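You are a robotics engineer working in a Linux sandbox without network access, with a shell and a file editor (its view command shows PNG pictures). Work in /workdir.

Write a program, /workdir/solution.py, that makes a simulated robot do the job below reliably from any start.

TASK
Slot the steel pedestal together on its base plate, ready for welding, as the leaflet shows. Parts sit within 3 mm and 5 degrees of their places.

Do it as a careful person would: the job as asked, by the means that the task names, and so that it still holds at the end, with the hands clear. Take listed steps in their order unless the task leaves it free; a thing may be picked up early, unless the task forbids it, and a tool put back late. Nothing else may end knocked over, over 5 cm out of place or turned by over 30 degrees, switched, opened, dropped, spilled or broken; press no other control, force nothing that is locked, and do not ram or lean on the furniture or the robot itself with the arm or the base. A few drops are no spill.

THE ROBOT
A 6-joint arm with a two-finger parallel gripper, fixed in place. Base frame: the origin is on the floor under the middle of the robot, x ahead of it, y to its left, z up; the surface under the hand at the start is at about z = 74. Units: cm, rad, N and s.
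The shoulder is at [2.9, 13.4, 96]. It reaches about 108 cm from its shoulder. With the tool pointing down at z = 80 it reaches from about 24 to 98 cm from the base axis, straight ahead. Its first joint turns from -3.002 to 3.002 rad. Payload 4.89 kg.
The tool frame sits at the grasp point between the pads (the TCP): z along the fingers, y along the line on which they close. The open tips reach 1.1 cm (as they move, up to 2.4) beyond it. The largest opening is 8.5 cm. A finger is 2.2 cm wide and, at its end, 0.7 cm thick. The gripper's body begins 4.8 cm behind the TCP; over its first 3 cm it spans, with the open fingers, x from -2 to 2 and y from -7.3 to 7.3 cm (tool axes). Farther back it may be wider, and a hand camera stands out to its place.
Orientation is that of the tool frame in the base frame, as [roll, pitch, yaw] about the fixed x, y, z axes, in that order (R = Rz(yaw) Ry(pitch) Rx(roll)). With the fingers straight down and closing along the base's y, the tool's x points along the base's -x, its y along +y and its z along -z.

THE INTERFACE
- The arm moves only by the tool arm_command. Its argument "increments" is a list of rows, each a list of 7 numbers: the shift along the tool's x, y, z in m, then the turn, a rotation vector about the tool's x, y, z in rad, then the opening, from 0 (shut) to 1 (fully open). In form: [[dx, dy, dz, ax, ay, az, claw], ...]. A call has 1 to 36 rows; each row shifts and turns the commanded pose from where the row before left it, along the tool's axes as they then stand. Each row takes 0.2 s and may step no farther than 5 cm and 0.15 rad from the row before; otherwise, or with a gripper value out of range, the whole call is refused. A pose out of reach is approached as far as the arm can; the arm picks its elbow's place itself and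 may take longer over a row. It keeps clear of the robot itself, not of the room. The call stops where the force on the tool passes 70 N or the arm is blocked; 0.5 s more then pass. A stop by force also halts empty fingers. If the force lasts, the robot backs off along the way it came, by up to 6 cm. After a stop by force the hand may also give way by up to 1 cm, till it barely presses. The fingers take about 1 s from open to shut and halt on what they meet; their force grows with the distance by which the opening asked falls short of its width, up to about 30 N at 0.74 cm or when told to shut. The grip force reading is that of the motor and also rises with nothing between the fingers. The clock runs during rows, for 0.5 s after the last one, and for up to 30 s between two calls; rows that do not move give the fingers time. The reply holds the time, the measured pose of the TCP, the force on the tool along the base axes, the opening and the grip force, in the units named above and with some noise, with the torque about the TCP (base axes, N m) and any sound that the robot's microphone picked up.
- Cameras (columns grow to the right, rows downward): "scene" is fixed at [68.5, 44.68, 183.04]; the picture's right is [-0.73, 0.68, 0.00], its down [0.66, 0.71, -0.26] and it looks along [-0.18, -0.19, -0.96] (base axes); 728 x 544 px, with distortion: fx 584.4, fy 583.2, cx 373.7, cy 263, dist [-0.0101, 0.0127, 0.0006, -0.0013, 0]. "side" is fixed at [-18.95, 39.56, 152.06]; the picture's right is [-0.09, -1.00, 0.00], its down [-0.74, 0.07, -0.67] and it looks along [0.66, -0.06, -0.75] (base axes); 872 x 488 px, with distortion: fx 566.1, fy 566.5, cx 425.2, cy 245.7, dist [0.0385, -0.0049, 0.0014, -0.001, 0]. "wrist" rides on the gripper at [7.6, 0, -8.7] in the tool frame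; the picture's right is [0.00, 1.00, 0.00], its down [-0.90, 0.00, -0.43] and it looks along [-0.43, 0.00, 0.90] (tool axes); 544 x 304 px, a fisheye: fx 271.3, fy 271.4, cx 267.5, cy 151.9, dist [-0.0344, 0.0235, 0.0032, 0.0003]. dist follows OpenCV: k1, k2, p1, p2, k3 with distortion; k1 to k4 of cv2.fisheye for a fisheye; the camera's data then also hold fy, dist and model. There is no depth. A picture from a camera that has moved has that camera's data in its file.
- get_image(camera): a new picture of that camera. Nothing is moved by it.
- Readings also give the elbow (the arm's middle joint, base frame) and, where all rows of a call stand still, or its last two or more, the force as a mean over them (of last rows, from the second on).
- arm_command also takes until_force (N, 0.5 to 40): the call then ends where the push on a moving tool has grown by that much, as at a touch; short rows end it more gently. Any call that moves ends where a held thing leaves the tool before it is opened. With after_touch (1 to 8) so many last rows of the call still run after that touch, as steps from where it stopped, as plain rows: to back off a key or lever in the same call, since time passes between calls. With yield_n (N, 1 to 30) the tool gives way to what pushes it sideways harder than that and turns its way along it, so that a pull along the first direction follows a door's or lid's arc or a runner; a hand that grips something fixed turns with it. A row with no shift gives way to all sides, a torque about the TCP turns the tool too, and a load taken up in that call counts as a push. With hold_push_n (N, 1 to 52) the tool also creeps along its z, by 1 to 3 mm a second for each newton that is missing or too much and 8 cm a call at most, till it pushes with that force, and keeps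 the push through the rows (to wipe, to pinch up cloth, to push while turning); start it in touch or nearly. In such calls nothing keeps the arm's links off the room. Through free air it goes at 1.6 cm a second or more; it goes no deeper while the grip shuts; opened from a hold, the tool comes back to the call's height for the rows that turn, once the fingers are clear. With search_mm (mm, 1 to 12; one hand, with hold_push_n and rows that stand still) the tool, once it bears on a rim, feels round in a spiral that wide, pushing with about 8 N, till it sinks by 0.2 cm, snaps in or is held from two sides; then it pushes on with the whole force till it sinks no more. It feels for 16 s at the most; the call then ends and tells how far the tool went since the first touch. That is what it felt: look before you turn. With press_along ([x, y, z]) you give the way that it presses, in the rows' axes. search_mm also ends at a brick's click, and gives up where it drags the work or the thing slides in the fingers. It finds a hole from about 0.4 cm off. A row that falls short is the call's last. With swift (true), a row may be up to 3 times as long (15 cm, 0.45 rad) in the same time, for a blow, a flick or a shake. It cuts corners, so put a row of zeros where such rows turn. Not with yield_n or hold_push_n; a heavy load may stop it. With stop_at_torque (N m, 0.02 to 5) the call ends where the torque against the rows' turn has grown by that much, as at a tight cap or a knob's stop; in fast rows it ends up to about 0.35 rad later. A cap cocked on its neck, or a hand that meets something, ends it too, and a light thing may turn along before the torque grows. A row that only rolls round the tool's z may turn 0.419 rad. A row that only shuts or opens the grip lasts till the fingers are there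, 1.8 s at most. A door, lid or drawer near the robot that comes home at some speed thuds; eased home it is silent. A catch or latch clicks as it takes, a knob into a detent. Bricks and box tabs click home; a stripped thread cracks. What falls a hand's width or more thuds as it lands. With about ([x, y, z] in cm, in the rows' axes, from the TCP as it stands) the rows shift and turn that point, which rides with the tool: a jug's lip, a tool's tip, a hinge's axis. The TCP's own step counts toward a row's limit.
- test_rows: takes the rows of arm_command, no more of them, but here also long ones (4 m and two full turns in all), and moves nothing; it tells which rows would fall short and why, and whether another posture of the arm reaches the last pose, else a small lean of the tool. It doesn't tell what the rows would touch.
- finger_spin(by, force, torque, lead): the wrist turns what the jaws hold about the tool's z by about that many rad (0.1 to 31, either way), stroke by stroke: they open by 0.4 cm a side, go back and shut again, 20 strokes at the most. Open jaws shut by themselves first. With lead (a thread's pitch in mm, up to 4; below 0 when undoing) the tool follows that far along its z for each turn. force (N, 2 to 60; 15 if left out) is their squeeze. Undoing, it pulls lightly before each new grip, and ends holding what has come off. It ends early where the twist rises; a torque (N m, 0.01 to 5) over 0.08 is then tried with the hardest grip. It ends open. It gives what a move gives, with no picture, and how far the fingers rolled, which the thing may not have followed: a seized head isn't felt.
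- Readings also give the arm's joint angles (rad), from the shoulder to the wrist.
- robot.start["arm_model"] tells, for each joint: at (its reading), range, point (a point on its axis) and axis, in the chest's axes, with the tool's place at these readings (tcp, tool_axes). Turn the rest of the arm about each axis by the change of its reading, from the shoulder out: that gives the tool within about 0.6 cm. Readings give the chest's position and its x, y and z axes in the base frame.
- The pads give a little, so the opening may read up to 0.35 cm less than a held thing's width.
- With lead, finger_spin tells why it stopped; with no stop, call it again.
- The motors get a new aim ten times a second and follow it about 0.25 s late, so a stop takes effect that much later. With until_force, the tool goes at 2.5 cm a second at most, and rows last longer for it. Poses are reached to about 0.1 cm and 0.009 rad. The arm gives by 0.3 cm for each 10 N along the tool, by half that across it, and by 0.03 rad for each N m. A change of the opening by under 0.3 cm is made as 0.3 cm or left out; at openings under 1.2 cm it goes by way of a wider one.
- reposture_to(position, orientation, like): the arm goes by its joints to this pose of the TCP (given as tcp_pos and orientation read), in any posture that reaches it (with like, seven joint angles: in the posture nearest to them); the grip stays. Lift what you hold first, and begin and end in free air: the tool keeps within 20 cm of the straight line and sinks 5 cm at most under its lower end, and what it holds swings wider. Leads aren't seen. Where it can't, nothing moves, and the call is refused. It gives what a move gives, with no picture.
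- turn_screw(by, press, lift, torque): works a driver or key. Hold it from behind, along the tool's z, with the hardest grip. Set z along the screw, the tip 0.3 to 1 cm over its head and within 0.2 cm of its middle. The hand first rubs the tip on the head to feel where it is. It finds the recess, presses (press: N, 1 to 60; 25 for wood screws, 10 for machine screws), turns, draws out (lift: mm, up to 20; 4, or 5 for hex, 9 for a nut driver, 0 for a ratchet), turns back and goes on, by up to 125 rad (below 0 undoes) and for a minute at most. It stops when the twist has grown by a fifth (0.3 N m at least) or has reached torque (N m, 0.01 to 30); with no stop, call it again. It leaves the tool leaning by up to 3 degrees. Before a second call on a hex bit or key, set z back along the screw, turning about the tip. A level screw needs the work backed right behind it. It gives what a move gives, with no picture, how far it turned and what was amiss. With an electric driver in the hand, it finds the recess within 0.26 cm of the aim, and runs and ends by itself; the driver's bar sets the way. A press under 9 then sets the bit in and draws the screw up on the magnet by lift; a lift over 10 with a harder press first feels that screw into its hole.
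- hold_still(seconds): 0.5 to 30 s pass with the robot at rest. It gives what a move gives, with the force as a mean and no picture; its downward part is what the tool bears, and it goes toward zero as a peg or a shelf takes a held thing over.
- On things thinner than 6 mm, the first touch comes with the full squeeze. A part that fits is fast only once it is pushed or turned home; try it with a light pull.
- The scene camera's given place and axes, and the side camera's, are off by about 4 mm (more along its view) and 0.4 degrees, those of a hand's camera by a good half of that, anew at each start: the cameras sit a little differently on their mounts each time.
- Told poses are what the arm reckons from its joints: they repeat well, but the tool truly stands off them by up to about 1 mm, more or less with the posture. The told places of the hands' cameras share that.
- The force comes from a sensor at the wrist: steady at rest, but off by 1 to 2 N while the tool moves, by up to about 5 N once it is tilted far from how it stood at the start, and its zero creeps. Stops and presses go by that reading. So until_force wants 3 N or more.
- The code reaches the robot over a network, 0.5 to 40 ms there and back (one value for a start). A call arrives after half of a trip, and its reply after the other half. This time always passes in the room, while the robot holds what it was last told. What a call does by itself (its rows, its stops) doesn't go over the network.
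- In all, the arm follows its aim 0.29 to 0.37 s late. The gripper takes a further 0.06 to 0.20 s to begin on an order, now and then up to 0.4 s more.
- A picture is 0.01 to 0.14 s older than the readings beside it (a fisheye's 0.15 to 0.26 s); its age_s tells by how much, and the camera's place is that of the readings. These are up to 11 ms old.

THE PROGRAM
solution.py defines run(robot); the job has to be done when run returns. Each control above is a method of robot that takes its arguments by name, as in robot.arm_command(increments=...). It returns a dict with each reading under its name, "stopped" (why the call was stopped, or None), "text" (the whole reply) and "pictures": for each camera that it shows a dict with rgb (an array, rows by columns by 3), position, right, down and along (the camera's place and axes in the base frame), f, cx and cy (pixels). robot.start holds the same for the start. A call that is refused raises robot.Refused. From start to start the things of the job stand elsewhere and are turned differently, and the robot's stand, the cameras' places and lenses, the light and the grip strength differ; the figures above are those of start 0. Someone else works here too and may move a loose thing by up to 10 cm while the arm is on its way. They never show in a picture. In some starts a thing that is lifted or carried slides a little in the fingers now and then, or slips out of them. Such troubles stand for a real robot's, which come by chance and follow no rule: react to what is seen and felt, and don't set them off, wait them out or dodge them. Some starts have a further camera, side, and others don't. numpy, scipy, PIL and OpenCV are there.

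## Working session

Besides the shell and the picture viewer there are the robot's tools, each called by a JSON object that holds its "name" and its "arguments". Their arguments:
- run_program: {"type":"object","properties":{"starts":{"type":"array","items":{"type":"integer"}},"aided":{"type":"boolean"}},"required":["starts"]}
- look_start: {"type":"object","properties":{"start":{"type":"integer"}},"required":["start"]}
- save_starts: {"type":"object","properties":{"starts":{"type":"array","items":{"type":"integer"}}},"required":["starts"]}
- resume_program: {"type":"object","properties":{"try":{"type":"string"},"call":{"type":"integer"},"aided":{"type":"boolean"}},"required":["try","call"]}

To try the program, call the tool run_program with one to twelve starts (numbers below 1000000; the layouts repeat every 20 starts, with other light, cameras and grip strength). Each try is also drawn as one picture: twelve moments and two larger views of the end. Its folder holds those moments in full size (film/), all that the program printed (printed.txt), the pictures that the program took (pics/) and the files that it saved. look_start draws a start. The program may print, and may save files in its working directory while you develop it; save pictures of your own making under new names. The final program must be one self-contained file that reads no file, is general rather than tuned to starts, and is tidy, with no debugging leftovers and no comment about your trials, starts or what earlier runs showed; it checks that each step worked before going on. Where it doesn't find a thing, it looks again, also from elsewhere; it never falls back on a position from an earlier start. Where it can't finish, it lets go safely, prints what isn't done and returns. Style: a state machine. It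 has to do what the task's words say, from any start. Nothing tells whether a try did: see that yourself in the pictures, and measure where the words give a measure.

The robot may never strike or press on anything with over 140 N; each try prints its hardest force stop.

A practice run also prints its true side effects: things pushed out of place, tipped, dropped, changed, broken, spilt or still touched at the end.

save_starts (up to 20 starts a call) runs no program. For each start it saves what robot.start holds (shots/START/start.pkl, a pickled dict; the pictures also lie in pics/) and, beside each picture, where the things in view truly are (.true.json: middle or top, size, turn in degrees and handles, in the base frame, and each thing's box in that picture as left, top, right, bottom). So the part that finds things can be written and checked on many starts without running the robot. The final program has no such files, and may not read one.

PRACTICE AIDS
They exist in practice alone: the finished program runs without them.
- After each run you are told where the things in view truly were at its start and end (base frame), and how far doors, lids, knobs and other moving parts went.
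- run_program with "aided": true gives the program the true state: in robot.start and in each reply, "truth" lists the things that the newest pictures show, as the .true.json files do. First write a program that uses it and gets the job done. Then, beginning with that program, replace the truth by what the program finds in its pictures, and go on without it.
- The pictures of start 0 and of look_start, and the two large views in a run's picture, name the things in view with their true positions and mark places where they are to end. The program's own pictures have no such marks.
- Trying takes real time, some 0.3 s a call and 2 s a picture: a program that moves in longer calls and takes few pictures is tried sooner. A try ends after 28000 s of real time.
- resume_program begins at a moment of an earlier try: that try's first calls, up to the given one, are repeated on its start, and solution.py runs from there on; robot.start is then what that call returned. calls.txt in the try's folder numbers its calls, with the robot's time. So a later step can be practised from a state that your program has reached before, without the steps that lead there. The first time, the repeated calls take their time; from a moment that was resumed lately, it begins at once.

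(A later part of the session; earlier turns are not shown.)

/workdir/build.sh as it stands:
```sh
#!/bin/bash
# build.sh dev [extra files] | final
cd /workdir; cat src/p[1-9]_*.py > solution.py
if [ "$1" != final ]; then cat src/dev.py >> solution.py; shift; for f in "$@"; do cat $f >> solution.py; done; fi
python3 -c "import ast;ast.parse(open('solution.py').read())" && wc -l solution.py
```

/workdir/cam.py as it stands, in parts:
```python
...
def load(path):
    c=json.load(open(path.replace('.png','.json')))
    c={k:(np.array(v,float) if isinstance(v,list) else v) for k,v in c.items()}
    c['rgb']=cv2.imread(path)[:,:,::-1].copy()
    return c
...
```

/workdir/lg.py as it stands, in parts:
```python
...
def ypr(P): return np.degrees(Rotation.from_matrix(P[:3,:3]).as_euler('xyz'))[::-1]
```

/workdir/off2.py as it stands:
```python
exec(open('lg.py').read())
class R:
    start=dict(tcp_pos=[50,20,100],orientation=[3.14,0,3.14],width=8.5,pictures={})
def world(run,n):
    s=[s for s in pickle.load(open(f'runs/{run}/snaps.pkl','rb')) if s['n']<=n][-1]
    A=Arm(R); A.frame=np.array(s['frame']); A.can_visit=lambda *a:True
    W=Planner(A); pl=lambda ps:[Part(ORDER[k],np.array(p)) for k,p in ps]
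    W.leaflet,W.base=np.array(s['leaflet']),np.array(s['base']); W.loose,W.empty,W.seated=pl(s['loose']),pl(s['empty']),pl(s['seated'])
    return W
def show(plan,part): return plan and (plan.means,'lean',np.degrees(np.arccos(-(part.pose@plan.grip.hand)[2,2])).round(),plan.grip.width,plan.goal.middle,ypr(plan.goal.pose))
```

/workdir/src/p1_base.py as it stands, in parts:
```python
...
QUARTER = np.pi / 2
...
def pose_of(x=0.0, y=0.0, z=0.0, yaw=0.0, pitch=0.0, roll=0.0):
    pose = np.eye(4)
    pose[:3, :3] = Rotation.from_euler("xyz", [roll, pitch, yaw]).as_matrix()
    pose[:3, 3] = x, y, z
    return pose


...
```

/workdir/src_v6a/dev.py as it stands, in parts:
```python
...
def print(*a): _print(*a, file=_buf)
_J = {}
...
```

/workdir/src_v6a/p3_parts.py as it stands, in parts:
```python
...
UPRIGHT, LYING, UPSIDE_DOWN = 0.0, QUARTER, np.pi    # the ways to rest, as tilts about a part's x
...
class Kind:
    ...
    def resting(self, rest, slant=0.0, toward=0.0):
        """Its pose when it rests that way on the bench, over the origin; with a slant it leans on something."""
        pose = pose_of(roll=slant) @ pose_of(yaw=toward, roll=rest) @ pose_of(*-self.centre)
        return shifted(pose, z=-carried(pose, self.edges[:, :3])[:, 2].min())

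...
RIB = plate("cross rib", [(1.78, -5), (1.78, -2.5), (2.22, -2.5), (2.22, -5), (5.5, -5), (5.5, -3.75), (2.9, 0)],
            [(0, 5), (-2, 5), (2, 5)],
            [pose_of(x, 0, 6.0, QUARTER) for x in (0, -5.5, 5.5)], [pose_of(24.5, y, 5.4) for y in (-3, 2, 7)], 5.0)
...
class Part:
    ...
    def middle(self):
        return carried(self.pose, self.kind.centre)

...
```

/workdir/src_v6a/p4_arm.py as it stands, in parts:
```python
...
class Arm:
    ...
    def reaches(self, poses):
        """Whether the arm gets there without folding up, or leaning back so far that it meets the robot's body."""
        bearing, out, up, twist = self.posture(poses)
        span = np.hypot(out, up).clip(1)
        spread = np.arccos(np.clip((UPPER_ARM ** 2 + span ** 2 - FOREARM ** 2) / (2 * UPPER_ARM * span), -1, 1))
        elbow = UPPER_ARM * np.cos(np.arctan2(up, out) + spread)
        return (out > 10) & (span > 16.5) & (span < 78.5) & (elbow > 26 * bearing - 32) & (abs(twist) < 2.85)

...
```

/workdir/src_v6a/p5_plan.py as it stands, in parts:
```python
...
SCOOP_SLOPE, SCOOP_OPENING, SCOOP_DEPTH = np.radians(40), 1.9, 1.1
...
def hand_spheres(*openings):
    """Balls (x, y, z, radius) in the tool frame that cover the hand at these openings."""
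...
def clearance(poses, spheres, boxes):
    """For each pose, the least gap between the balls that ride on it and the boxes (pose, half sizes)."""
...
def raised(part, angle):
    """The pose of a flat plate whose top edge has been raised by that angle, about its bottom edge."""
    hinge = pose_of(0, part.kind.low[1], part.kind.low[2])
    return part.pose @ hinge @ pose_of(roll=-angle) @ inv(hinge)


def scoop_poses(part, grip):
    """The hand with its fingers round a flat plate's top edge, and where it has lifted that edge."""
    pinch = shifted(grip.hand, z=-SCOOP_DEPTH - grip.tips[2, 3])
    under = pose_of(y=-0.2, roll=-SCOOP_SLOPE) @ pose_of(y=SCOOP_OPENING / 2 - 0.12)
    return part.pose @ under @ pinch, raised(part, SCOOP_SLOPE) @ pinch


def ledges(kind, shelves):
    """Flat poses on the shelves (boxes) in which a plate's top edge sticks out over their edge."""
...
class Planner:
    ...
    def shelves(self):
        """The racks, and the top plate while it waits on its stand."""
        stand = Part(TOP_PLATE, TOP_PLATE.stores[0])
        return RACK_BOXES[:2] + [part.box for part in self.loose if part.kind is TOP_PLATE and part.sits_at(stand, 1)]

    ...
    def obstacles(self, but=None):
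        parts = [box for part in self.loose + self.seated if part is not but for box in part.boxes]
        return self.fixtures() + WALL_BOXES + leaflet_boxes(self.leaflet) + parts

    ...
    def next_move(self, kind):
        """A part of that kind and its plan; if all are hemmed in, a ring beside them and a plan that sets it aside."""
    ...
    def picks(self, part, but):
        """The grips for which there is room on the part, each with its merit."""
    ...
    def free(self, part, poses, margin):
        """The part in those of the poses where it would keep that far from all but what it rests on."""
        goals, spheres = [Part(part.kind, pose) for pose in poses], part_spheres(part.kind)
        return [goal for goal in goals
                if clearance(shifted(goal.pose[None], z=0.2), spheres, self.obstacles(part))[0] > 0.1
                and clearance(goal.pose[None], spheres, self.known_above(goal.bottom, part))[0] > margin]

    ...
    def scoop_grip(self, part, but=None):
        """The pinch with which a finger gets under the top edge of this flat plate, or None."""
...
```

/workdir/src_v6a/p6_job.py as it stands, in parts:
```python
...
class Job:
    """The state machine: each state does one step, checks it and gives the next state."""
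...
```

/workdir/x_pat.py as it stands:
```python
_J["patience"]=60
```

{"name": "run_program", "arguments": {"starts": [145,146,147,148,149,150,151,152,153,154,155,156]}}

```text
start 145: the program ran to its end; ended at 772 s after 434 calls; force stops 0; side effects: none; picture: runs/048_start145/film.png
truly, at the start (base frame, cm): long web middle [38.2, 60.8, 77.7], turned -45.0 degrees; long web middle [34.6, 57.3, 77.7], turned -45.0 degrees; cross rib middle [75.3, 23.7, 76.9], turned -45.0 degrees; cross rib middle [71.8, 20.2, 76.9], turned -45.0 degrees; cross rib middle [68.2, 16.6, 76.9], turned -45.0 degrees; end plate middle [26.2, 55.9, 77.4], turned -45.0 degrees; end plate middle [33.2, 48.8, 77.4], turned -45.0 degrees; slotted top plate middle [66.1, 7.4, 76.6], turned -45.0 degrees; wide bush middle [80.5, 27.2, 75.2], turned -40.0 degrees; wide bush middle [54.1, 8.4, 75.2], turned -90.0 degrees; lifting lug middle [22.3, 50.6, 76.8], turned -45.0 degrees; lifting lug middle [27.9, 44.9, 76.8], turned -45.0 degrees; corner boss middle [92.9, 15.3, 75.2], turned -144.0 degrees; corner boss middle [62.8, 1.9, 75.2], turned 26.0 degrees; corner boss middle [88.7, 20.9, 75.2], turned -19.0 degrees; corner boss middle [78.9, -0.8, 75.2], turned -141.0 degrees
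truly, at the end (base frame, cm): long web middle [51.6, 34.6, 77.3], turned -45.0 degrees; long web middle [54.5, 37.5, 77.3], turned -45.0 degrees; cross rib middle [49.2, 39.9, 77.5], turned 45.0 degrees; cross rib middle [53.0, 36.1, 77.5], turned 45.0 degrees; cross rib middle [56.9, 32.1, 77.5], turned 45.0 degrees; end plate middle [58.6, 30.6, 77.0], turned -135.0 degrees; end plate middle [47.5, 41.5, 77.0], turned -135.0 degrees; slotted top plate middle [53.1, 36.0, 80.2], turned -45.0 degrees; wide bush middle [51.1, 38.0, 80.8], turned -29.0 degrees; wide bush middle [55.0, 34.1, 80.8], turned -62.0 degrees; lifting lug middle [58.0, 31.1, 81.9], turned -135.0 degrees; lifting lug middle [48.1, 41.0, 81.9], turned -135.0 degrees; corner boss middle [42.1, 39.7, 75.3], turned -105.0 degrees; corner boss middle [49.5, 47.1, 75.3], turned 68.0 degrees; corner boss middle [64.0, 32.5, 75.3], turned -6.0 degrees; corner boss middle [56.6, 25.1, 75.3], turned -76.0 degrees

start 146: the program ran to its end; ended at 1015 s after 555 calls; force stops 0; side effects: none; picture: runs/048_start146/film.png
truly, at the start (base frame, cm): long web middle [31.1, 60.8, 77.7], turned -45.0 degrees; long web middle [27.6, 57.3, 77.7], turned -45.0 degrees; cross rib middle [68.2, 23.7, 76.9], turned -45.0 degrees; cross rib middle [64.7, 20.2, 76.9], turned -45.0 degrees; cross rib middle [61.2, 16.6, 76.9], turned -45.0 degrees; end plate middle [19.1, 55.9, 77.4], turned -45.0 degrees; end plate middle [26.2, 48.8, 77.4], turned -45.0 degrees; slotted top plate middle [59.0, 7.4, 76.6], turned -45.0 degrees; wide bush middle [80.5, 2.2, 75.2], turned 57.0 degrees; wide bush middle [70.5, 30.3, 75.2], turned -144.0 degrees; lifting lug middle [15.2, 50.6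, 76.8], turned -45.0 degrees; lifting lug middle [20.9, 44.9, 76.8], turned -45.0 degrees; corner boss middle [77.3, 30.3, 75.2], turned -113.0 degrees; corner boss middle [81.6, 20.4, 75.2], turned 40.0 degrees; corner boss middle [55.4, 25.0, 75.2], turned -33.0 degrees; corner boss middle [82.0, -3.2, 75.2], turned 33.0 degrees
truly, at the end (base frame, cm): long web middle [44.6, 34.7, 77.3], turned -45.0 degrees; long web middle [47.4, 37.5, 77.3], turned -45.0 degrees; cross rib middle [42.1, 40.0, 77.5], turned 45.0 degrees; cross rib middle [46.0, 36.1, 77.5], turned 45.0 degrees; cross rib middle [49.9, 32.2, 77.5], turned 45.0 degrees; end plate middle [51.5, 30.6, 77.0], turned -135.0 degrees; end plate middle [40.4, 41.6, 77.0], turned -135.0 degrees; slotted top plate middle [46.0, 36.1, 80.2], turned -45.0 degrees; wide bush middle [47.9, 34.1, 80.8], turned 94.0 degrees; wide bush middle [44.0, 38.0, 80.8], turned -123.0 degrees; lifting lug middle [50.9, 31.1, 81.9], turned -135.0 degrees; lifting lug middle [41.0, 41.0, 81.9], turned -135.0 degrees; corner boss middle [42.3, 47.1, 75.3], turned -83.0 degrees; corner boss middle [57.0, 32.4, 75.3], turned 58.0 degrees; corner boss middle [49.6, 25.1, 75.3], turned 26.0 degrees; corner boss middle [35.0, 39.7, 75.3], turned 95.0 degrees
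trouble: stopped in row 5: the held thing left the tool; the commanded pose is now the measured one
trouble: stopped in row 4: the held thing left the tool; the commanded pose is now the measured one
trouble: stopped in row 8: the held thing left the tool; the commanded pose is now the measured one
trouble: the arm fell short of its aim
trouble: the arm fell short of its aim
trouble: the arm fell short of its aim

start 147: the program ran to its end; ended at 807 s after 454 calls; force stops 0; side effects: none; picture: runs/048_start147/film.png
truly, at the start (base frame, cm): long web middle [34.6, 57.3, 77.7], turned -45.0 degrees; long web middle [31.1, 53.7, 77.7], turned -45.0 degrees; cross rib middle [71.8, 20.2, 76.9], turned -45.0 degrees; cross rib middle [68.2, 16.6, 76.9], turned -45.0 degrees; cross rib middle [64.7, 13.1, 76.9], turned -45.0 degrees; end plate middle [22.6, 52.3, 77.4], turned -45.0 degrees; end plate middle [29.7, 45.3, 77.4], turned -45.0 degrees; slotted top plate middle [62.6, 3.9, 76.6], turned -45.0 degrees; wide bush middle [84.6, 5.2, 75.2], turned 136.0 degrees; wide bush middle [37.3, 24.3, 75.2], turned -55.0 degrees; lifting lug middle [18.7, 47.0, 76.8], turned -45.0 degrees; lifting lug middle [24.4, 41.4, 76.8], turned -45.0 degrees; corner boss middle [84.7, 22.1, 75.2], turned -147.0 degrees; corner boss middle [88.7, 0.0, 75.2], turned 146.0 degrees; corner boss middle [46.4, 11.8, 75.2], turned -7.0 degrees; corner boss middle [46.0, 20.3, 75.2], turned -55.0 degrees
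truly, at the end (base frame, cm): long web middle [48.1, 31.1, 77.3], turned -45.0 degrees; long web middle [50.9, 33.9, 77.3], turned -45.0 degrees; cross rib middle [45.6, 36.4, 77.5], turned 45.0 degrees; cross rib middle [49.5, 32.5, 77.5], turned 45.0 degrees; cross rib middle [53.4, 28.6, 77.5], turned 45.0 degrees; end plate middle [55.0, 27.0, 77.0], turned -135.0 degrees; end plate middle [44.0, 38.0, 77.0], turned -135.0 degrees; slotted top plate middle [49.5, 32.5, 80.2], turned -45.0 degrees; wide bush middle [51.5, 30.5, 80.8], turned 165.0 degrees; wide bush middle [47.6, 34.5, 80.8], turned -46.0 degrees; lifting lug middle [54.5, 27.6, 81.9], turned -135.0 degrees; lifting lug middle [44.6, 37.5, 81.9], turned -135.0 degrees; corner boss middle [53.1, 21.6, 75.3], turned -110.0 degrees; corner boss middle [38.6, 36.1, 75.3], turned -171.0 degrees; corner boss middle [45.9, 43.5, 75.3], turned 43.0 degrees; corner boss middle [60.5, 28.9, 75.3], turned -45.0 degrees

start 148: the program ran to its end; ended at 744 s after 418 calls; force stops 0; side effects: none; picture: runs/048_start148/film.png
truly, at the start (base frame, cm): long web middle [27.6, 71.4, 77.7], turned -45.0 degrees; long web middle [24.0, 67.9, 77.7], turned -45.0 degrees; cross rib middle [64.7, 34.3, 76.9], turned -45.0 degrees; cross rib middle [61.2, 30.8, 76.9], turned -45.0 degrees; cross rib middle [57.6, 27.2, 76.9], turned -45.0 degrees; end plate middle [15.6, 66.5, 77.4], turned -45.0 degrees; end plate middle [22.6, 59.4, 77.4], turned -45.0 degrees; slotted top plate middle [55.5, 18.0, 76.6], turned -45.0 degrees; wide bush middle [84.9, 16.8, 75.2], turned 91.0 degrees; wide bush middle [68.7, 37.0, 75.2], turned -24.0 degrees; lifting lug middle [11.7,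 61.2, 76.8], turned -45.0 degrees; lifting lug middle [17.3, 55.5, 76.8], turned -45.0 degrees; corner boss middle [63.6, 47.0, 75.2], turned 98.0 degrees; corner boss middle [42.6, 21.9, 75.2], turned 92.0 degrees; corner boss middle [67.0, 8.2, 75.2], turned -118.0 degrees; corner boss middle [77.8, 31.0, 75.2], turned -131.0 degrees
truly, at the end (base frame, cm): long web middle [41.0, 45.2, 77.3], turned -45.0 degrees; long web middle [43.8, 48.1, 77.3], turned -45.0 degrees; cross rib middle [38.5, 50.6, 77.5], turned 45.0 degrees; cross rib middle [42.4, 46.7, 77.5], turned 45.0 degrees; cross rib middle [46.3, 42.8, 77.5], turned 45.0 degrees; end plate middle [47.9, 41.2, 77.0], turned -135.0 degrees; end plate middle [37.0, 52.2, 77.0], turned -135.0 degrees; slotted top plate middle [42.4, 46.7, 80.2], turned -45.0 degrees; wide bush middle [44.4, 44.7, 80.8], turned 121.0 degrees; wide bush middle [40.5, 48.6, 80.8], turned -5.0 degrees; lifting lug middle [47.3, 41.7, 81.9], turned -135.0 degrees; lifting lug middle [37.5, 51.6, 81.9], turned -135.0 degrees; corner boss middle [31.5, 50.3, 75.3], turned 55.0 degrees; corner boss middle [46.0, 35.7, 75.3], turned 112.0 degrees; corner boss middle [53.4, 43.1, 75.3], turned -78.0 degrees; corner boss middle [38.8, 57.7, 75.3], turned -88.0 degrees

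start 149: the program ran to its end; ended at 753 s after 436 calls; force stops 0; side effects: none; picture: runs/048_start149/film.png
truly, at the start (base frame, cm): long web middle [41.7, 71.4, 77.7], turned -45.0 degrees; long web middle [38.2, 67.9, 77.7], turned -45.0 degrees; cross rib middle [78.8, 34.3, 76.9], turned -45.0 degrees; cross rib middle [75.3, 30.8, 76.9], turned -45.0 degrees; cross rib middle [71.8, 27.2, 76.9], turned -45.0 degrees; end plate middle [29.7, 66.5, 77.4], turned -45.0 degrees; end plate middle [36.8, 59.4, 77.4], turned -45.0 degrees; slotted top plate middle [69.6, 18.0, 76.6], turned -45.0 degrees; wide bush middle [80.8, 41.4, 75.2], turned -162.0 degrees; wide bush middle [91.3, 43.9, 75.2], turned -61.0 degrees; lifting lug middle [25.8, 61.2, 76.8], turned -45.0 degrees; lifting lug middle [31.5, 55.5, 76.8], turned -45.0 degrees; corner boss middle [87.9, 11.6, 75.2], turned -46.0 degrees; corner boss middle [65.4, 34.9, 75.2], turned 75.0 degrees; corner boss middle [46.0, 40.8, 75.2], turned -162.0 degrees; corner boss middle [65.6, 11.3, 75.2], turned -23.0 degrees
truly, at the end (base frame, cm): long web middle [55.1, 45.3, 77.3], turned -45.0 degrees; long web middle [58.0, 48.1, 77.3], turned -45.0 degrees; cross rib middle [52.7, 50.6, 77.5], turned 45.0 degrees; cross rib middle [56.6, 46.7, 77.5], turned 45.0 degrees; cross rib middle [60.5, 42.8, 77.5], turned 45.0 degrees; end plate middle [62.1, 41.2, 77.0], turned -135.0 degrees; end plate middle [51.1, 52.2, 77.0], turned -135.0 degrees; slotted top plate middle [56.6, 46.7, 80.2], turned -45.0 degrees; wide bush middle [54.6, 48.7, 80.8], turned -142.0 degrees; wide bush middle [58.5, 44.8, 80.8], turned -51.0 degrees; lifting lug middle [61.5, 41.7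, 81.9], turned -135.0 degrees; lifting lug middle [51.6, 51.7, 81.9], turned -135.0 degrees; corner boss middle [67.6, 43.1, 75.3], turned -16.0 degrees; corner boss middle [53.0, 57.6, 75.3], turned 135.0 degrees; corner boss middle [45.6, 50.3, 75.3], turned -163.0 degrees; corner boss middle [60.2, 35.7, 75.3], turned 23.0 degrees

start 150: the program ran to its end; ended at 796 s after 465 calls; force stops 0; side effects: none; picture: runs/048_start150/film.png
truly, at the start (base frame, cm): long web middle [20.5, 71.4, 77.7], turned -45.0 degrees; long web middle [17.0, 67.9, 77.7], turned -45.0 degrees; cross rib middle [57.6, 34.3, 76.9], turned -45.0 degrees; cross rib middle [54.1, 30.8, 76.9], turned -45.0 degrees; cross rib middle [50.6, 27.2, 76.9], turned -45.0 degrees; end plate middle [8.5, 66.5, 77.4], turned -45.0 degrees; end plate middle [15.5, 59.4, 77.4], turned -45.0 degrees; slotted top plate middle [48.4, 18.0, 76.6], turned -45.0 degrees; wide bush middle [57.4, 39.9, 75.2], turned 112.0 degrees; wide bush middle [63.4, 34.3, 75.2], turned -30.0 degrees; lifting lug middle [4.6, 61.2, 76.8], turned -45.0 degrees; lifting lug middle [10.2, 55.5, 76.8], turned -45.0 degrees; corner boss middle [73.8, 42.0, 75.2], turned 26.0 degrees; corner boss middle [70.4, 28.8, 75.2], turned 170.0 degrees; corner boss middle [60.4, 7.9, 75.2], turned -5.0 degrees; corner boss middle [45.1, 11.4, 75.2], turned 92.0 degrees
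truly, at the end (base frame, cm): long web middle [33.9, 45.3, 77.3], turned -45.0 degrees; long web middle [36.8, 48.1, 77.3], turned -45.0 degrees; cross rib middle [31.5, 50.6, 77.5], turned 45.0 degrees; cross rib middle [35.4, 46.7, 77.5], turned 45.0 degrees; cross rib middle [39.2, 42.8, 77.5], turned 45.0 degrees; end plate middle [40.8, 41.2, 77.0], turned -135.0 degrees; end plate middle [29.9, 52.2, 77.0], turned -135.0 degrees; slotted top plate middle [35.3, 46.7, 80.2], turned -45.0 degrees; wide bush middle [37.3, 44.8, 80.8], turned 122.0 degrees; wide bush middle [33.4, 48.7, 80.8], turned -10.0 degrees; lifting lug middle [40.3, 41.8, 81.9], turned -135.0 degrees; lifting lug middle [30.4, 51.6, 81.9], turned -135.0 degrees; corner boss middle [39.0, 35.8, 75.3], turned 36.0 degrees; corner boss middle [31.8, 57.7, 75.3], turned -148.0 degrees; corner boss middle [46.3, 43.1, 75.3], turned 39.0 degrees; corner boss middle [24.4, 50.3, 75.3], turned 111.0 degrees

start 151: the program ran to its end; ended at 842 s after 469 calls; force stops 0; side effects: none; picture: runs/048_start151/film.png
truly, at the start (base frame, cm): long web middle [34.6, 64.3, 77.7], turned -45.0 degrees; long web middle [31.1, 60.8, 77.7], turned -45.0 degrees; cross rib middle [71.8, 27.2, 76.9], turned -45.0 degrees; cross rib middle [68.2, 23.7, 76.9], turned -45.0 degrees; cross rib middle [64.7, 20.2, 76.9], turned -45.0 degrees; end plate middle [22.6, 59.4, 77.4], turned -45.0 degrees; end plate middle [29.7, 52.3, 77.4], turned -45.0 degrees; slotted top plate middle [62.6, 11.0, 76.6], turned -45.0 degrees; wide bush middle [51.1, 22.2, 75.2], turned -156.0 degrees; wide bush middle [58.9, 3.3, 75.2], turned -115.0 degrees; lifting lug middle [18.7,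 54.1, 76.8], turned -45.0 degrees; lifting lug middle [24.4, 48.4, 76.8], turned -45.0 degrees; corner boss middle [83.9, 8.0, 75.2], turned -53.0 degrees; corner boss middle [91.3, 16.5, 75.2], turned 132.0 degrees; corner boss middle [44.5, 28.6, 75.2], turned -124.0 degrees; corner boss middle [63.7, 31.5, 75.2], turned 110.0 degrees
truly, at the end (base frame, cm): long web middle [48.1, 38.2, 77.3], turned -45.0 degrees; long web middle [50.9, 41.0, 77.3], turned -45.0 degrees; cross rib middle [45.6, 43.4, 77.5], turned 45.0 degrees; cross rib middle [49.5, 39.6, 77.5], turned 45.0 degrees; cross rib middle [53.4, 35.7, 77.5], turned 45.0 degrees; end plate middle [55.0, 34.1, 77.0], turned -135.0 degrees; end plate middle [44.0, 45.1, 77.0], turned -135.0 degrees; slotted top plate middle [49.5, 39.6, 80.2], turned -45.0 degrees; wide bush middle [47.6, 41.6, 80.8], turned -135.0 degrees; wide bush middle [51.5, 37.7, 80.8], turned -82.0 degrees; lifting lug middle [54.5, 34.6, 81.9], turned -135.0 degrees; lifting lug middle [44.6, 44.6, 81.9], turned -135.0 degrees; corner boss middle [53.1, 28.6, 75.3], turned -4.0 degrees; corner boss middle [38.6, 43.2, 75.3], turned 168.0 degrees; corner boss middle [60.4, 36.0, 75.3], turned -124.0 degrees; corner boss middle [45.9, 50.6, 75.3], turned -160.0 degrees
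trouble: stopped in row 13: the held thing left the tool; the commanded pose is now the measured one

start 152: the program ran to its end; ended at 917 s after 503 calls; force stops 0; side effects: none; picture: runs/048_start152/film.png
truly, at the start (base frame, cm): long web middle [27.6, 64.3, 77.7], turned -45.0 degrees; long web middle [24.0, 60.8, 77.7], turned -45.0 degrees; cross rib middle [64.7, 27.2, 76.9], turned -45.0 degrees; cross rib middle [61.2, 23.7, 76.9], turned -45.0 degrees; cross rib middle [57.6, 20.2, 76.9], turned -45.0 degrees; end plate middle [15.6, 59.4, 77.4], turned -45.0 degrees; end plate middle [22.6, 52.3, 77.4], turned -45.0 degrees; slotted top plate middle [55.5, 11.0, 76.6], turned -45.0 degrees; wide bush middle [46.3, 9.8, 75.2], turned 89.0 degrees; wide bush middle [38.7, 26.7, 75.2], turned -48.0 degrees; lifting lug middle [11.7, 54.1, 76.8], turned -45.0 degrees; lifting lug middle [17.3, 48.4, 76.8], turned -45.0 degrees; corner boss middle [72.4, 30.6, 75.2], turned 7.0 degrees; corner boss middle [78.4, 26.6, 75.2], turned 49.0 degrees; corner boss middle [56.6, 41.6, 75.2], turned 156.0 degrees; corner boss middle [54.1, 1.6, 75.2], turned 30.0 degrees
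truly, at the end (base frame, cm): long web middle [41.0, 38.2, 77.3], turned -45.0 degrees; long web middle [43.8, 41.0, 77.3], turned -45.0 degrees; cross rib middle [38.6, 43.5, 77.5], turned 45.0 degrees; cross rib middle [42.5, 39.6, 77.5], turned 45.0 degrees; cross rib middle [46.3, 35.8, 77.5], turned 45.0 degrees; end plate middle [47.9, 34.1, 77.0], turned -135.0 degrees; end plate middle [36.9, 45.1, 77.0], turned -135.0 degrees; slotted top plate middle [42.4, 39.6, 80.2], turned -45.0 degrees; wide bush middle [40.5, 41.6, 80.8], turned 125.0 degrees; wide bush middle [44.4, 37.7, 80.8], turned -42.0 degrees; lifting lug middle [47.4, 34.6, 81.9], turned -135.0 degrees; lifting lug middle [37.5, 44.5, 81.9], turned -135.0 degrees; corner boss middle [31.4, 43.2, 75.3], turned 36.0 degrees; corner boss middle [38.8, 50.6, 75.3], turned 88.0 degrees; corner boss middle [53.4, 36.0, 75.3], turned 157.0 degrees; corner boss middle [46.0, 28.7, 75.3], turned 80.0 degrees

start 153: the program ran to its end; ended at 859 s after 489 calls; force stops 0; side effects: none; picture: runs/048_start153/film.png
truly, at the start (base frame, cm): long web middle [31.1, 60.8, 77.7], turned -45.0 degrees; long web middle [27.6, 57.3, 77.7], turned -45.0 degrees; cross rib middle [68.2, 23.7, 76.9], turned -45.0 degrees; cross rib middle [64.7, 20.2, 76.9], turned -45.0 degrees; cross rib middle [61.2, 16.6, 76.9], turned -45.0 degrees; end plate middle [19.1, 55.9, 77.4], turned -45.0 degrees; end plate middle [26.2, 48.8, 77.4], turned -45.0 degrees; slotted top plate middle [59.0, 7.4, 76.6], turned -45.0 degrees; wide bush middle [76.5, 3.4, 75.2], turned -115.0 degrees; wide bush middle [63.6, -5.8, 75.2], turned 50.0 degrees; lifting lug middle [15.2, 50.6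, 76.8], turned -45.0 degrees; lifting lug middle [20.9, 44.9, 76.8], turned -45.0 degrees; corner boss middle [58.6, 37.8, 75.2], turned 174.0 degrees; corner boss middle [82.7, 33.3, 75.2], turned -7.0 degrees; corner boss middle [70.9, 29.8, 75.2], turned 45.0 degrees; corner boss middle [89.1, 17.1, 75.2], turned -11.0 degrees
truly, at the end (base frame, cm): long web middle [44.6, 34.6, 77.3], turned -45.0 degrees; long web middle [47.4, 37.5, 77.3], turned -45.0 degrees; cross rib middle [42.1, 39.9, 77.5], turned 45.0 degrees; cross rib middle [46.0, 36.1, 77.5], turned 45.0 degrees; cross rib middle [49.9, 32.2, 77.5], turned 45.0 degrees; end plate middle [51.5, 30.6, 77.0], turned -135.0 degrees; end plate middle [40.5, 41.6, 77.0], turned -135.0 degrees; slotted top plate middle [46.0, 36.1, 80.2], turned -45.0 degrees; wide bush middle [44.0, 38.0, 80.8], turned -75.0 degrees; wide bush middle [48.0, 34.1, 80.8], turned 99.0 degrees; lifting lug middle [51.0, 31.1, 81.9], turned -135.0 degrees; lifting lug middle [41.1, 41.0, 81.9], turned -135.0 degrees; corner boss middle [57.0, 32.5, 75.3], turned 173.0 degrees; corner boss middle [42.4, 47.0, 75.3], turned 20.0 degrees; corner boss middle [49.6, 25.1, 75.3], turned 79.0 degrees; corner boss middle [35.0, 39.6, 75.3], turned 18.0 degrees
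trouble: stopped in row 14: the held thing left the tool; the commanded pose is now the measured one

start 154: the program ran to its end; ended at 1433 s after 701 calls; force stops 0; side effects: none; picture: runs/048_start154/film.png
truly, at the start (base frame, cm): long web middle [31.1, 75.0, 77.7], turned -45.0 degrees; long web middle [27.6, 71.4, 77.7], turned -45.0 degrees; cross rib middle [68.2, 37.8, 76.9], turned -45.0 degrees; cross rib middle [64.7, 34.3, 76.9], turned -45.0 degrees; cross rib middle [61.2, 30.8, 76.9], turned -45.0 degrees; end plate middle [19.1, 70.0, 77.4], turned -45.0 degrees; end plate middle [26.2, 62.9, 77.4], turned -45.0 degrees; slotted top plate middle [59.0, 21.6, 76.6], turned -45.0 degrees; wide bush middle [69.2, 8.6, 75.2], turned -105.0 degrees; wide bush middle [58.1, 39.9, 75.2], turned -17.0 degrees; lifting lug middle [15.2, 64.7, 76.8], turned -45.0 degrees; lifting lug middle [20.8, 59.0, 76.8], turned -45.0 degrees; corner boss middle [71.5, 14.3, 75.2], turned 1.0 degrees; corner boss middle [63.7, 52.6, 75.2], turned 108.0 degrees; corner boss middle [84.3, 40.7, 75.2], turned -59.0 degrees; corner boss middle [88.7, 22.7, 75.2], turned 88.0 degrees
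truly, at the end (base frame, cm): long web middle [44.6, 48.8, 77.3], turned -45.0 degrees; long web middle [47.4, 51.6, 77.3], turned -45.0 degrees; cross rib middle [42.1, 54.1, 77.5], turned -135.0 degrees; cross rib middle [46.0, 50.3, 77.5], turned 45.0 degrees; cross rib middle [49.9, 46.3, 77.5], turned 45.0 degrees; end plate middle [51.5, 44.7, 77.0], turned -135.0 degrees; end plate middle [40.5, 55.7, 77.0], turned -135.0 degrees; slotted top plate middle [46.0, 50.2, 80.2], turned -45.0 degrees; wide bush middle [47.9, 48.3, 80.8], turned -65.0 degrees; wide bush middle [44.0, 52.2, 80.8], turned 3.0 degrees; lifting lug middle [50.9, 45.3, 81.9], turned -135.0 degrees; lifting lug middle [41.0, 55.2, 81.9], turned -135.0 degrees; corner boss middle [35.0, 53.8, 75.3], turned 49.0 degrees; corner boss middle [49.6, 39.3, 75.3], turned 96.0 degrees; corner boss middle [57.0, 46.6, 75.3], turned -41.0 degrees; corner boss middle [42.4, 61.2, 75.3], turned 138.0 degrees
trouble: stopped in row 6: the held thing left the tool; the commanded pose is now the measured one
trouble: stopped in row 5: the held thing left the tool; the commanded pose is now the measured one
trouble: stopped in row 10: the held thing left the tool; the commanded pose is now the measured one
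trouble: stopped in row 8: the held thing left the tool; the commanded pose is now the measured one

start 155: the program ran to its end; ended at 1528 s after 662 calls; force stops 0; side effects: none; picture: runs/048_start155/film.png
truly, at the start (base frame, cm): long web middle [20.5, 71.4, 77.7], turned -45.0 degrees; long web middle [17.0, 67.9, 77.7], turned -45.0 degrees; cross rib middle [57.6, 34.3, 76.9], turned -45.0 degrees; cross rib middle [54.1, 30.8, 76.9], turned -45.0 degrees; cross rib middle [50.6, 27.2, 76.9], turned -45.0 degrees; end plate middle [8.5, 66.5, 77.4], turned -45.0 degrees; end plate middle [15.6, 59.4, 77.4], turned -45.0 degrees; slotted top plate middle [48.4, 18.0, 76.6], turned -45.0 degrees; wide bush middle [53.5, 53.8, 75.2], turned -19.0 degrees; wide bush middle [79.5, 30.0, 75.2], turned 18.0 degrees; lifting lug middle [4.6, 61.2, 76.8], turned -45.0 degrees; lifting lug middle [10.3, 55.5, 76.8], turned -45.0 degrees; corner boss middle [49.0, 6.7, 75.2], turned -113.0 degrees; corner boss middle [69.3, 14.2, 75.2], turned 1.0 degrees; corner boss middle [35.5, 31.0, 75.2], turned -64.0 degrees; corner boss middle [74.4, 31.0, 75.2], turned -144.0 degrees
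truly, at the end (base frame, cm): long web middle [33.9, 45.3, 77.3], turned -45.0 degrees; long web middle [36.8, 48.1, 77.3], turned -45.0 degrees; cross rib middle [57.6, 34.3, 76.9], turned -45.0 degrees; cross rib middle [54.1, 30.8, 76.9], turned -45.0 degrees; cross rib middle [25.4, 36.7, 74.2], turned 45.0 degrees; end plate middle [8.5, 66.5, 77.4], turned -45.0 degrees; end plate middle [15.6, 59.4, 77.4], turned -45.0 degrees; slotted top plate middle [48.4, 18.0, 76.6], turned -45.0 degrees; wide bush middle [53.5, 53.8, 75.2], turned -19.0 degrees; wide bush middle [79.5, 30.0, 75.2], turned 18.0 degrees; lifting lug middle [4.6, 61.2, 76.8], turned -45.0 degrees; lifting lug middle [10.3, 55.5, 76.8], turned -45.0 degrees; corner boss middle [49.0, 6.7, 75.2], turned -113.0 degrees; corner boss middle [69.3, 14.2, 75.2], turned 1.0 degrees; corner boss middle [35.5, 31.0, 75.2], turned -64.0 degrees; corner boss middle [74.4, 31.0, 75.2], turned -144.0 degrees
trouble: stopped in row 5: the held thing left the tool; the commanded pose is now the measured one
trouble: stopped in row 4: the held thing left the tool; the commanded pose is now the measured one
trouble: stopped in row 4: the held thing left the tool; the commanded pose is now the measured one
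not done: 3 x cross rib not seen in place
not done: 2 x end plate not seen in place
not done: 1 x top plate not seen in place
not done: 2 x wide bush not seen in place
not done: 2 x lifting lug not seen in place
not done: 4 x corner boss not seen in place

start 156: the program ran to its end; ended at 783 s after 449 calls; force stops 0; side effects: none; picture: runs/048_start156/film.png
truly, at the start (base frame, cm): long web middle [24.0, 75.0, 77.7], turned -45.0 degrees; long web middle [20.5, 71.4, 77.7], turned -45.0 degrees; cross rib middle [61.2, 37.8, 76.9], turned -45.0 degrees; cross rib middle [57.6, 34.3, 76.9], turned -45.0 degrees; cross rib middle [54.1, 30.8, 76.9], turned -45.0 degrees; end plate middle [12.0, 70.0, 77.4], turned -45.0 degrees; end plate middle [19.1, 62.9, 77.4], turned -45.0 degrees; slotted top plate middle [52.0, 21.6, 76.6], turned -45.0 degrees; wide bush middle [48.7, 14.3, 75.2], turned -60.0 degrees; wide bush middle [79.8, 42.1, 75.2], turned 115.0 degrees; lifting lug middle [8.1, 64.7, 76.8], turned -45.0 degrees; lifting lug middle [13.8, 59.0, 76.8], turned -45.0 degrees; corner boss middle [73.2, 16.4, 75.2], turned 136.0 degrees; corner boss middle [74.2, 34.3, 75.2], turned -65.0 degrees; corner boss middle [55.7, 48.6, 75.2], turned 152.0 degrees; corner boss middle [70.6, 19.9, 75.2], turned 24.0 degrees
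truly, at the end (base frame, cm): long web middle [37.5, 48.8, 77.3], turned -45.0 degrees; long web middle [40.3, 51.6, 77.3], turned -45.0 degrees; cross rib middle [35.0, 54.1, 77.5], turned 45.0 degrees; cross rib middle [38.9, 50.3, 77.5], turned 45.0 degrees; cross rib middle [42.8, 46.4, 77.5], turned 45.0 degrees; end plate middle [44.4, 44.7, 77.0], turned -135.0 degrees; end plate middle [33.4, 55.7, 77.0], turned -135.0 degrees; slotted top plate middle [38.9, 50.2, 80.2], turned -45.0 degrees; wide bush middle [36.9, 52.1, 80.8], turned -21.0 degrees; wide bush middle [40.9, 48.3, 80.8], turned 135.0 degrees; lifting lug middle [43.8, 45.3, 81.9], turned -135.0 degrees; lifting lug middle [33.9, 55.2, 81.9], turned -135.0 degrees; corner boss middle [42.5, 39.2, 75.3], turned -177.0 degrees; corner boss middle [35.3, 61.2, 75.3], turned -21.0 degrees; corner boss middle [49.9, 46.6, 75.3], turned 152.0 degrees; corner boss middle [28.0, 53.8, 75.3], turned 76.0 degrees
```

View /workdir/runs/048_start155/film.png

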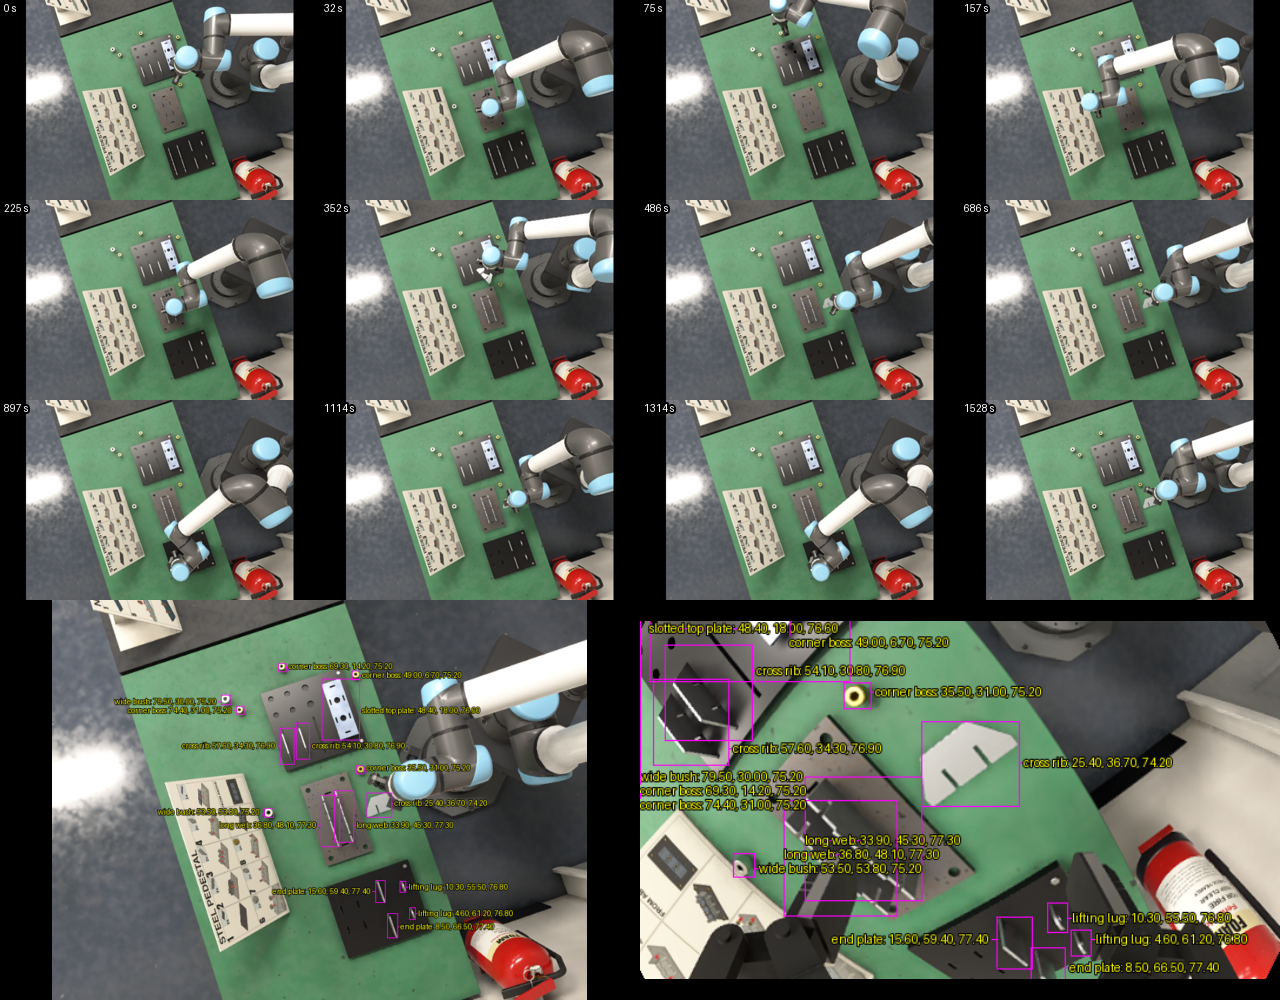

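```bash
cd /workdir; awk '{print $4}' runs/048_start155/calls.txt | uniq -c | tail -60 | tr '\n' ';'; echo; ls runs/048_start155/pics | wc -l; tail -5 runs/048_start155/calls.txt; grep -n "test_rows" runs/048_start155/calls.txt | awk '{print $1,$2}' | tr '\n' ';' | cut -c1-3000
```

```text
      1 get_image;      1 arm_command;      1 get_image;      1 arm_command;      1 get_image;      1 test_rows;      1 arm_command;      1 get_image;     13 arm_command;      1 get_image;      1 arm_command;      1 get_image;      1 arm_command;      1 get_image;      1 test_rows;      1 arm_command;      1 get_image;     12 arm_command;      1 get_image;      1 arm_command;      1 get_image;      1 arm_command;      1 get_image;      1 test_rows;      1 arm_command;      1 get_image;     12 arm_command;      1 get_image;      1 arm_command;      1 get_image;      1 arm_command;      1 get_image;      1 test_rows;      1 arm_command;      1 get_image;     13 arm_command;      1 get_image;      1 arm_command;      1 get_image;      1 arm_command;      1 get_image;      1 test_rows;      1 arm_command;      1 get_image;     13 arm_command;      1 get_image;      1 arm_command;      1 get_image;      1 arm_command;      1 get_image;      1 test_rows;      1 arm_command;      1 get_image;     11 arm_command;      1 get_image;      1 arm_command;      1 get_image;      1 arm_command;      1 get_image;      1 arm_command;
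318
658 1514.3 s arm_command
659 1514.4 s get_image
660 1516.9 s arm_command
661 1516.9 s get_image
662 1528.2 s arm_command
80:80 163.8;98:98 193.9;117:117 228.3;160:160 361.3;179:179 405.6;201:201 454.9;220:220 500.4;243:243 547.2;266:266 592.6;285:285 639.6;304:304 685.9;325:325 734.7;344:344 781.2;365:365 829.9;386:386 878.2;405:405 925.7;425:425 972.1;446:446 1021.0;463:463 1057.5;483:483 1103.8;502:502 1151.2;521:521 1197.4;540:540 1245.3;561:561 1294.5;581:581 1343.0;601:601 1391.3;622:622 1441.0;643:643 1481.2;
```

```bash
cd /workdir; export OMP_NUM_THREADS=1; cat > q38.py <<'EOF'
exec(open('off2.py').read())
S=pickle.load(open('runs/042_start135/snaps.pkl','rb'))
s=[s for s in S if len(s['seated'])==2][0]; W=self=world('042_start135',s['n'])
print(W.arm.frame[:3,3],W.leaflet[:3,3],ypr(W.leaflet))
print([(p.kind.name[-4:],np.round(p.middle[:2],1).tolist()) for p in W.loose])
part=[p for p in W.loose if p.kind is RIB][0]
for start in (pose_of(0,-14,0,QUARTER),pose_of(0,-14,0,-QUARTER)):
  part.pose=start@RIB.resting(LYING)
  for i in range(4):
    p,plan=W.next_move(RIB); print(show(plan,p)); 
    if plan.goal in W.empty: break
    p.pose=plan.goal.pose
edges=W.free(part,ledges(RIB,W.shelves()),margin=1.0)
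print(len(edges))
for g in edges:
    grip=RIB.grips[0]; out=[]
    for turn in RIB.turns:
        grip = replace(RIB.grips[0], tips=turn @ RIB.grips[0].tips)
        under, lifted = scoop_poses(g, grip)
        hands = np.array([under @ pose_of(z=-4), under, lifted, raised(g, QUARTER) @ grip.hand])
        out.append((W.arm.reaches(hands)*1, clearance(hands,hand_spheres(SCOOP_OPENING),W.obstacles(part)).round(1)))
    print(g.middle.round(1),ypr(g.pose)[0].round(),bool(W.scoop_grip(g,part)),len(W.picks(g,part)),*out[0],*out[1])
EOF
python3 q38.py
```

```text
[35.426 46.653 73.962] [ 0.76  21.345  0.038] [1.002 0.    0.   ]
[('bush', [7.8, 17.8]), ('bush', [43.1, 19.4]), ('boss', [37.9, -18.6]), ('boss', [38.7, 16.5]), ('boss', [46.9, 1.0]), ('boss', [11.2, -11.0]), (' rib', [24.5, -3.0]), (' rib', [24.5, 2.0]), (' rib', [24.5, 7.0]), ('late', [-23.0, -5.0]), ('late', [-33.0, -5.0]), ('late', [29.5, -11.0]), (' lug', [-24.0, -11.5]), (' lug', [-32.0, -11.5])]
('grasp', 'lean', np.float64(0.0), 5, array([31.5, -9.2,  3.1]), array([180.,   0.,  90.]))
('scoop', 'lean', np.float64(90.0), 0.4, array([ 5.5, -0. ,  3.5]), array([90.,  0.,  0.]))
('grasp', 'lean', np.float64(0.0), 5, array([31.5, -9.2,  3.1]), array([180.,   0.,  90.]))
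('scoop', 'lean', np.float64(90.0), 0.4, array([ 5.5, -0. ,  3.5]), array([90.,  0.,  0.]))
26
[-18.5   4.    1.6] 90.0 False 3 [1 1 1 1] [-0.2 -1.2  0.2  1.8] [0 0 0 1] [-0.2 -1.2  0.2  1.8]
[-23.    8.5   1.6] 180.0 False 6 [0 0 0 1] [-4.4 -4.2 -2.9  1.8] [0 0 0 1] [-4.4 -4.2 -2.9  1.8]
[-24.7   8.5   1.6] 180.0 False 6 [0 0 0 1] [-2.8 -2.6 -1.7  1.8] [0 0 0 1] [-2.8 -2.6 -1.7  1.8]
[-26.3   8.5   1.6] 180.0 False 6 [0 0 0 1] [-1.1 -1.  -0.3  1.8] [0 0 0 1] [-1.1 -1.  -0.3  1.8]
[-28.    8.5   1.6] 180.0 False 6 [0 0 0 1] [0.6 0.2 1.2 1.8] [0 0 0 1] [0.6 0.2 1.2 1.8]
[-29.7   8.5   1.6] 180.0 False 6 [0 0 0 1] [2.2 0.2 1.6 1.8] [0 0 0 1] [2.2 0.2 1.6 1.8]
[-31.3   8.5   1.6] 180.0 False 6 [0 0 0 1] [2.8 0.2 1.6 1.8] [0 0 0 1] [2.8 0.2 1.6 1.8]
[-33.    8.5   1.6] 180.0 False 6 [0 0 0 1] [2.8 0.2 1.6 1.8] [0 0 0 1] [2.8 0.2 1.6 1.8]
[-37.5   4.    1.6] -90.0 False 6 [0 0 0 1] [-6.9 -3.8 -3.1  1.8] [0 0 0 1] [-6.9 -3.8 -3.1  1.8]
[40.5 -0.7  1.6] 90.0 False 6 [1 1 1 1] [ 0.3 -1.2  1.5  1.8] [1 1 1 1] [ 0.3 -1.2  1.5  1.8]
[40.5  1.7  1.6] 90.0 False 6 [1 1 1 1] [ 0.3 -1.2  1.5  1.8] [1 1 1 1] [ 0.3 -1.2  1.5  1.8]
[40.5  4.   1.6] 90.0 False 6 [1 1 1 1] [1.1 0.  1.6 1.8] [1 1 1 1] [1.1 0.  1.6 1.8]
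[ 26.5 -12.8   3.1] 0.0 False 6 [0 0 0 1] [3.8 0.3 1.6 1.8] [0 0 0 1] [3.8 0.3 1.6 1.8]
[ 27.5 -12.8   3.1] 0.0 False 6 [0 0 0 1] [3.8 0.3 1.6 1.8] [0 0 0 1] [3.8 0.3 1.6 1.8]
[ 28.5 -12.8   3.1] 0.0 False 6 [0 0 0 1] [3.8 0.3 1.6 1.8] [0 0 0 1] [3.8 0.3 1.6 1.8]
[ 29.5 -12.8   3.1] 0.0 False 6 [0 0 0 1] [3.8 0.3 1.6 1.8] [0 0 0 1] [3.8 0.3 1.6 1.8]
[ 30.5 -12.8   3.1] 0.0 False 6 [0 0 0 1] [3.8 0.3 1.6 1.8] [0 0 0 1] [3.8 0.3 1.6 1.8]
[ 31.5 -12.8   3.1] 0.0 False 6 [0 0 0 1] [3.8 0.3 1.6 1.8] [0 0 0 1] [3.8 0.3 1.6 1.8]
[ 32.5 -12.8   3.1] 0.0 False 6 [0 0 0 1] [3.8 0.3 1.6 1.8] [0 0 0 1] [3.8 0.3 1.6 1.8]
[32.5 -9.2  3.1] 180.0 True 6 [1 1 1 1] [2.7 0.3 1.6 1.8] [1 1 1 1] [2.7 0.3 1.6 1.8]
[31.5 -9.2  3.1] 180.0 True 6 [1 1 1 1] [1.9 0.3 1.6 1.8] [1 1 1 1] [1.9 0.3 1.6 1.8]
[30.5 -9.2  3.1] 180.0 False 6 [1 1 1 1] [ 1.1 -0.   1.6  1.8] [1 1 1 1] [ 1.1 -0.   1.6  1.8]
[29.5 -9.2  3.1] 180.0 False 6 [1 1 1 1] [ 0.5 -0.8  1.1  1.8] [1 1 1 1] [ 0.5 -0.8  1.1  1.8]
[28.5 -9.2  3.1] 180.0 False 6 [1 1 1 1] [ 0.2 -1.4  0.7  1.8] [1 1 1 1] [ 0.2 -1.4  0.7  1.8]
[27.5 -9.2  3.1] 180.0 False 6 [1 1 1 1] [ 0.2 -1.6  0.7  1.8] [1 1 1 1] [ 0.2 -1.6  0.7  1.8]
[26.5 -9.2  3.1] 180.0 False 6 [1 1 1 1] [ 0.2 -1.6  0.7  1.8] [1 1 1 1] [ 0.2 -1.6  0.7  1.8]
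```

```bash
cd /workdir; cat > x_lim.py <<'EOF'

_ch = Job.choose
def _choose(self):
    if self.arm.robot.n > _J.get("limit", 185): raise _Abort
    return _ch(self)
Job.choose = _choose
EOF
./build.sh dev x_pat.py x_lim.py
```

```text
1803 solution.py
```

{"name": "run_program", "arguments": {"starts": [155], "aided": true}}

```text
start 155: the program ran to its end; ended at 340 s after 190 calls; force stops 0; side effects: none; picture: runs/049_start155/film.png
truly, at the start (base frame, cm): long web middle [20.5, 71.4, 77.7], turned -45.0 degrees; long web middle [17.0, 67.9, 77.7], turned -45.0 degrees; cross rib middle [57.6, 34.3, 76.9], turned -45.0 degrees; cross rib middle [54.1, 30.8, 76.9], turned -45.0 degrees; cross rib middle [50.6, 27.2, 76.9], turned -45.0 degrees; end plate middle [8.5, 66.5, 77.4], turned -45.0 degrees; end plate middle [15.6, 59.4, 77.4], turned -45.0 degrees; slotted top plate middle [48.4, 18.0, 76.6], turned -45.0 degrees; wide bush middle [53.5, 53.8, 75.2], turned -19.0 degrees; wide bush middle [79.5, 30.0, 75.2], turned 18.0 degrees; lifting lug middle [4.6, 61.2, 76.8], turned -45.0 degrees; lifting lug middle [10.3, 55.5, 76.8], turned -45.0 degrees; corner boss middle [49.0, 6.7, 75.2], turned -113.0 degrees; corner boss middle [69.3, 14.2, 75.2], turned 1.0 degrees; corner boss middle [35.5, 31.0, 75.2], turned -64.0 degrees; corner boss middle [74.4, 31.0, 75.2], turned -144.0 degrees
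truly, at the end (base frame, cm): long web middle [33.9, 45.3, 77.3], turned -45.0 degrees; long web middle [36.8, 48.1, 77.3], turned -45.0 degrees; cross rib middle [31.4, 50.5, 77.5], turned 45.0 degrees; cross rib middle [35.4, 46.7, 77.5], turned 45.0 degrees; cross rib middle [39.3, 42.8, 77.5], turned 45.0 degrees; end plate middle [8.5, 66.5, 77.4], turned -45.0 degrees; end plate middle [15.6, 59.4, 77.4], turned -45.0 degrees; slotted top plate middle [48.4, 18.0, 76.6], turned -45.0 degrees; wide bush middle [53.5, 53.8, 75.2], turned -19.0 degrees; wide bush middle [79.5, 30.0, 75.2], turned 18.0 degrees; lifting lug middle [4.6, 61.2, 76.8], turned -45.0 degrees; lifting lug middle [10.3, 55.5, 76.8], turned -45.0 degrees; corner boss middle [49.0, 6.7, 75.2], turned -113.0 degrees; corner boss middle [69.3, 14.2, 75.2], turned 1.0 degrees; corner boss middle [35.5, 31.0, 75.2], turned -64.0 degrees; corner boss middle [74.4, 31.0, 75.2], turned -144.0 degrees
END real 274 s; calls 190 pics 53 left ['end plate', 'end plate', 'top plate', 'wide bush', 'wide bush', 'lifting lug', 'lifting l
```

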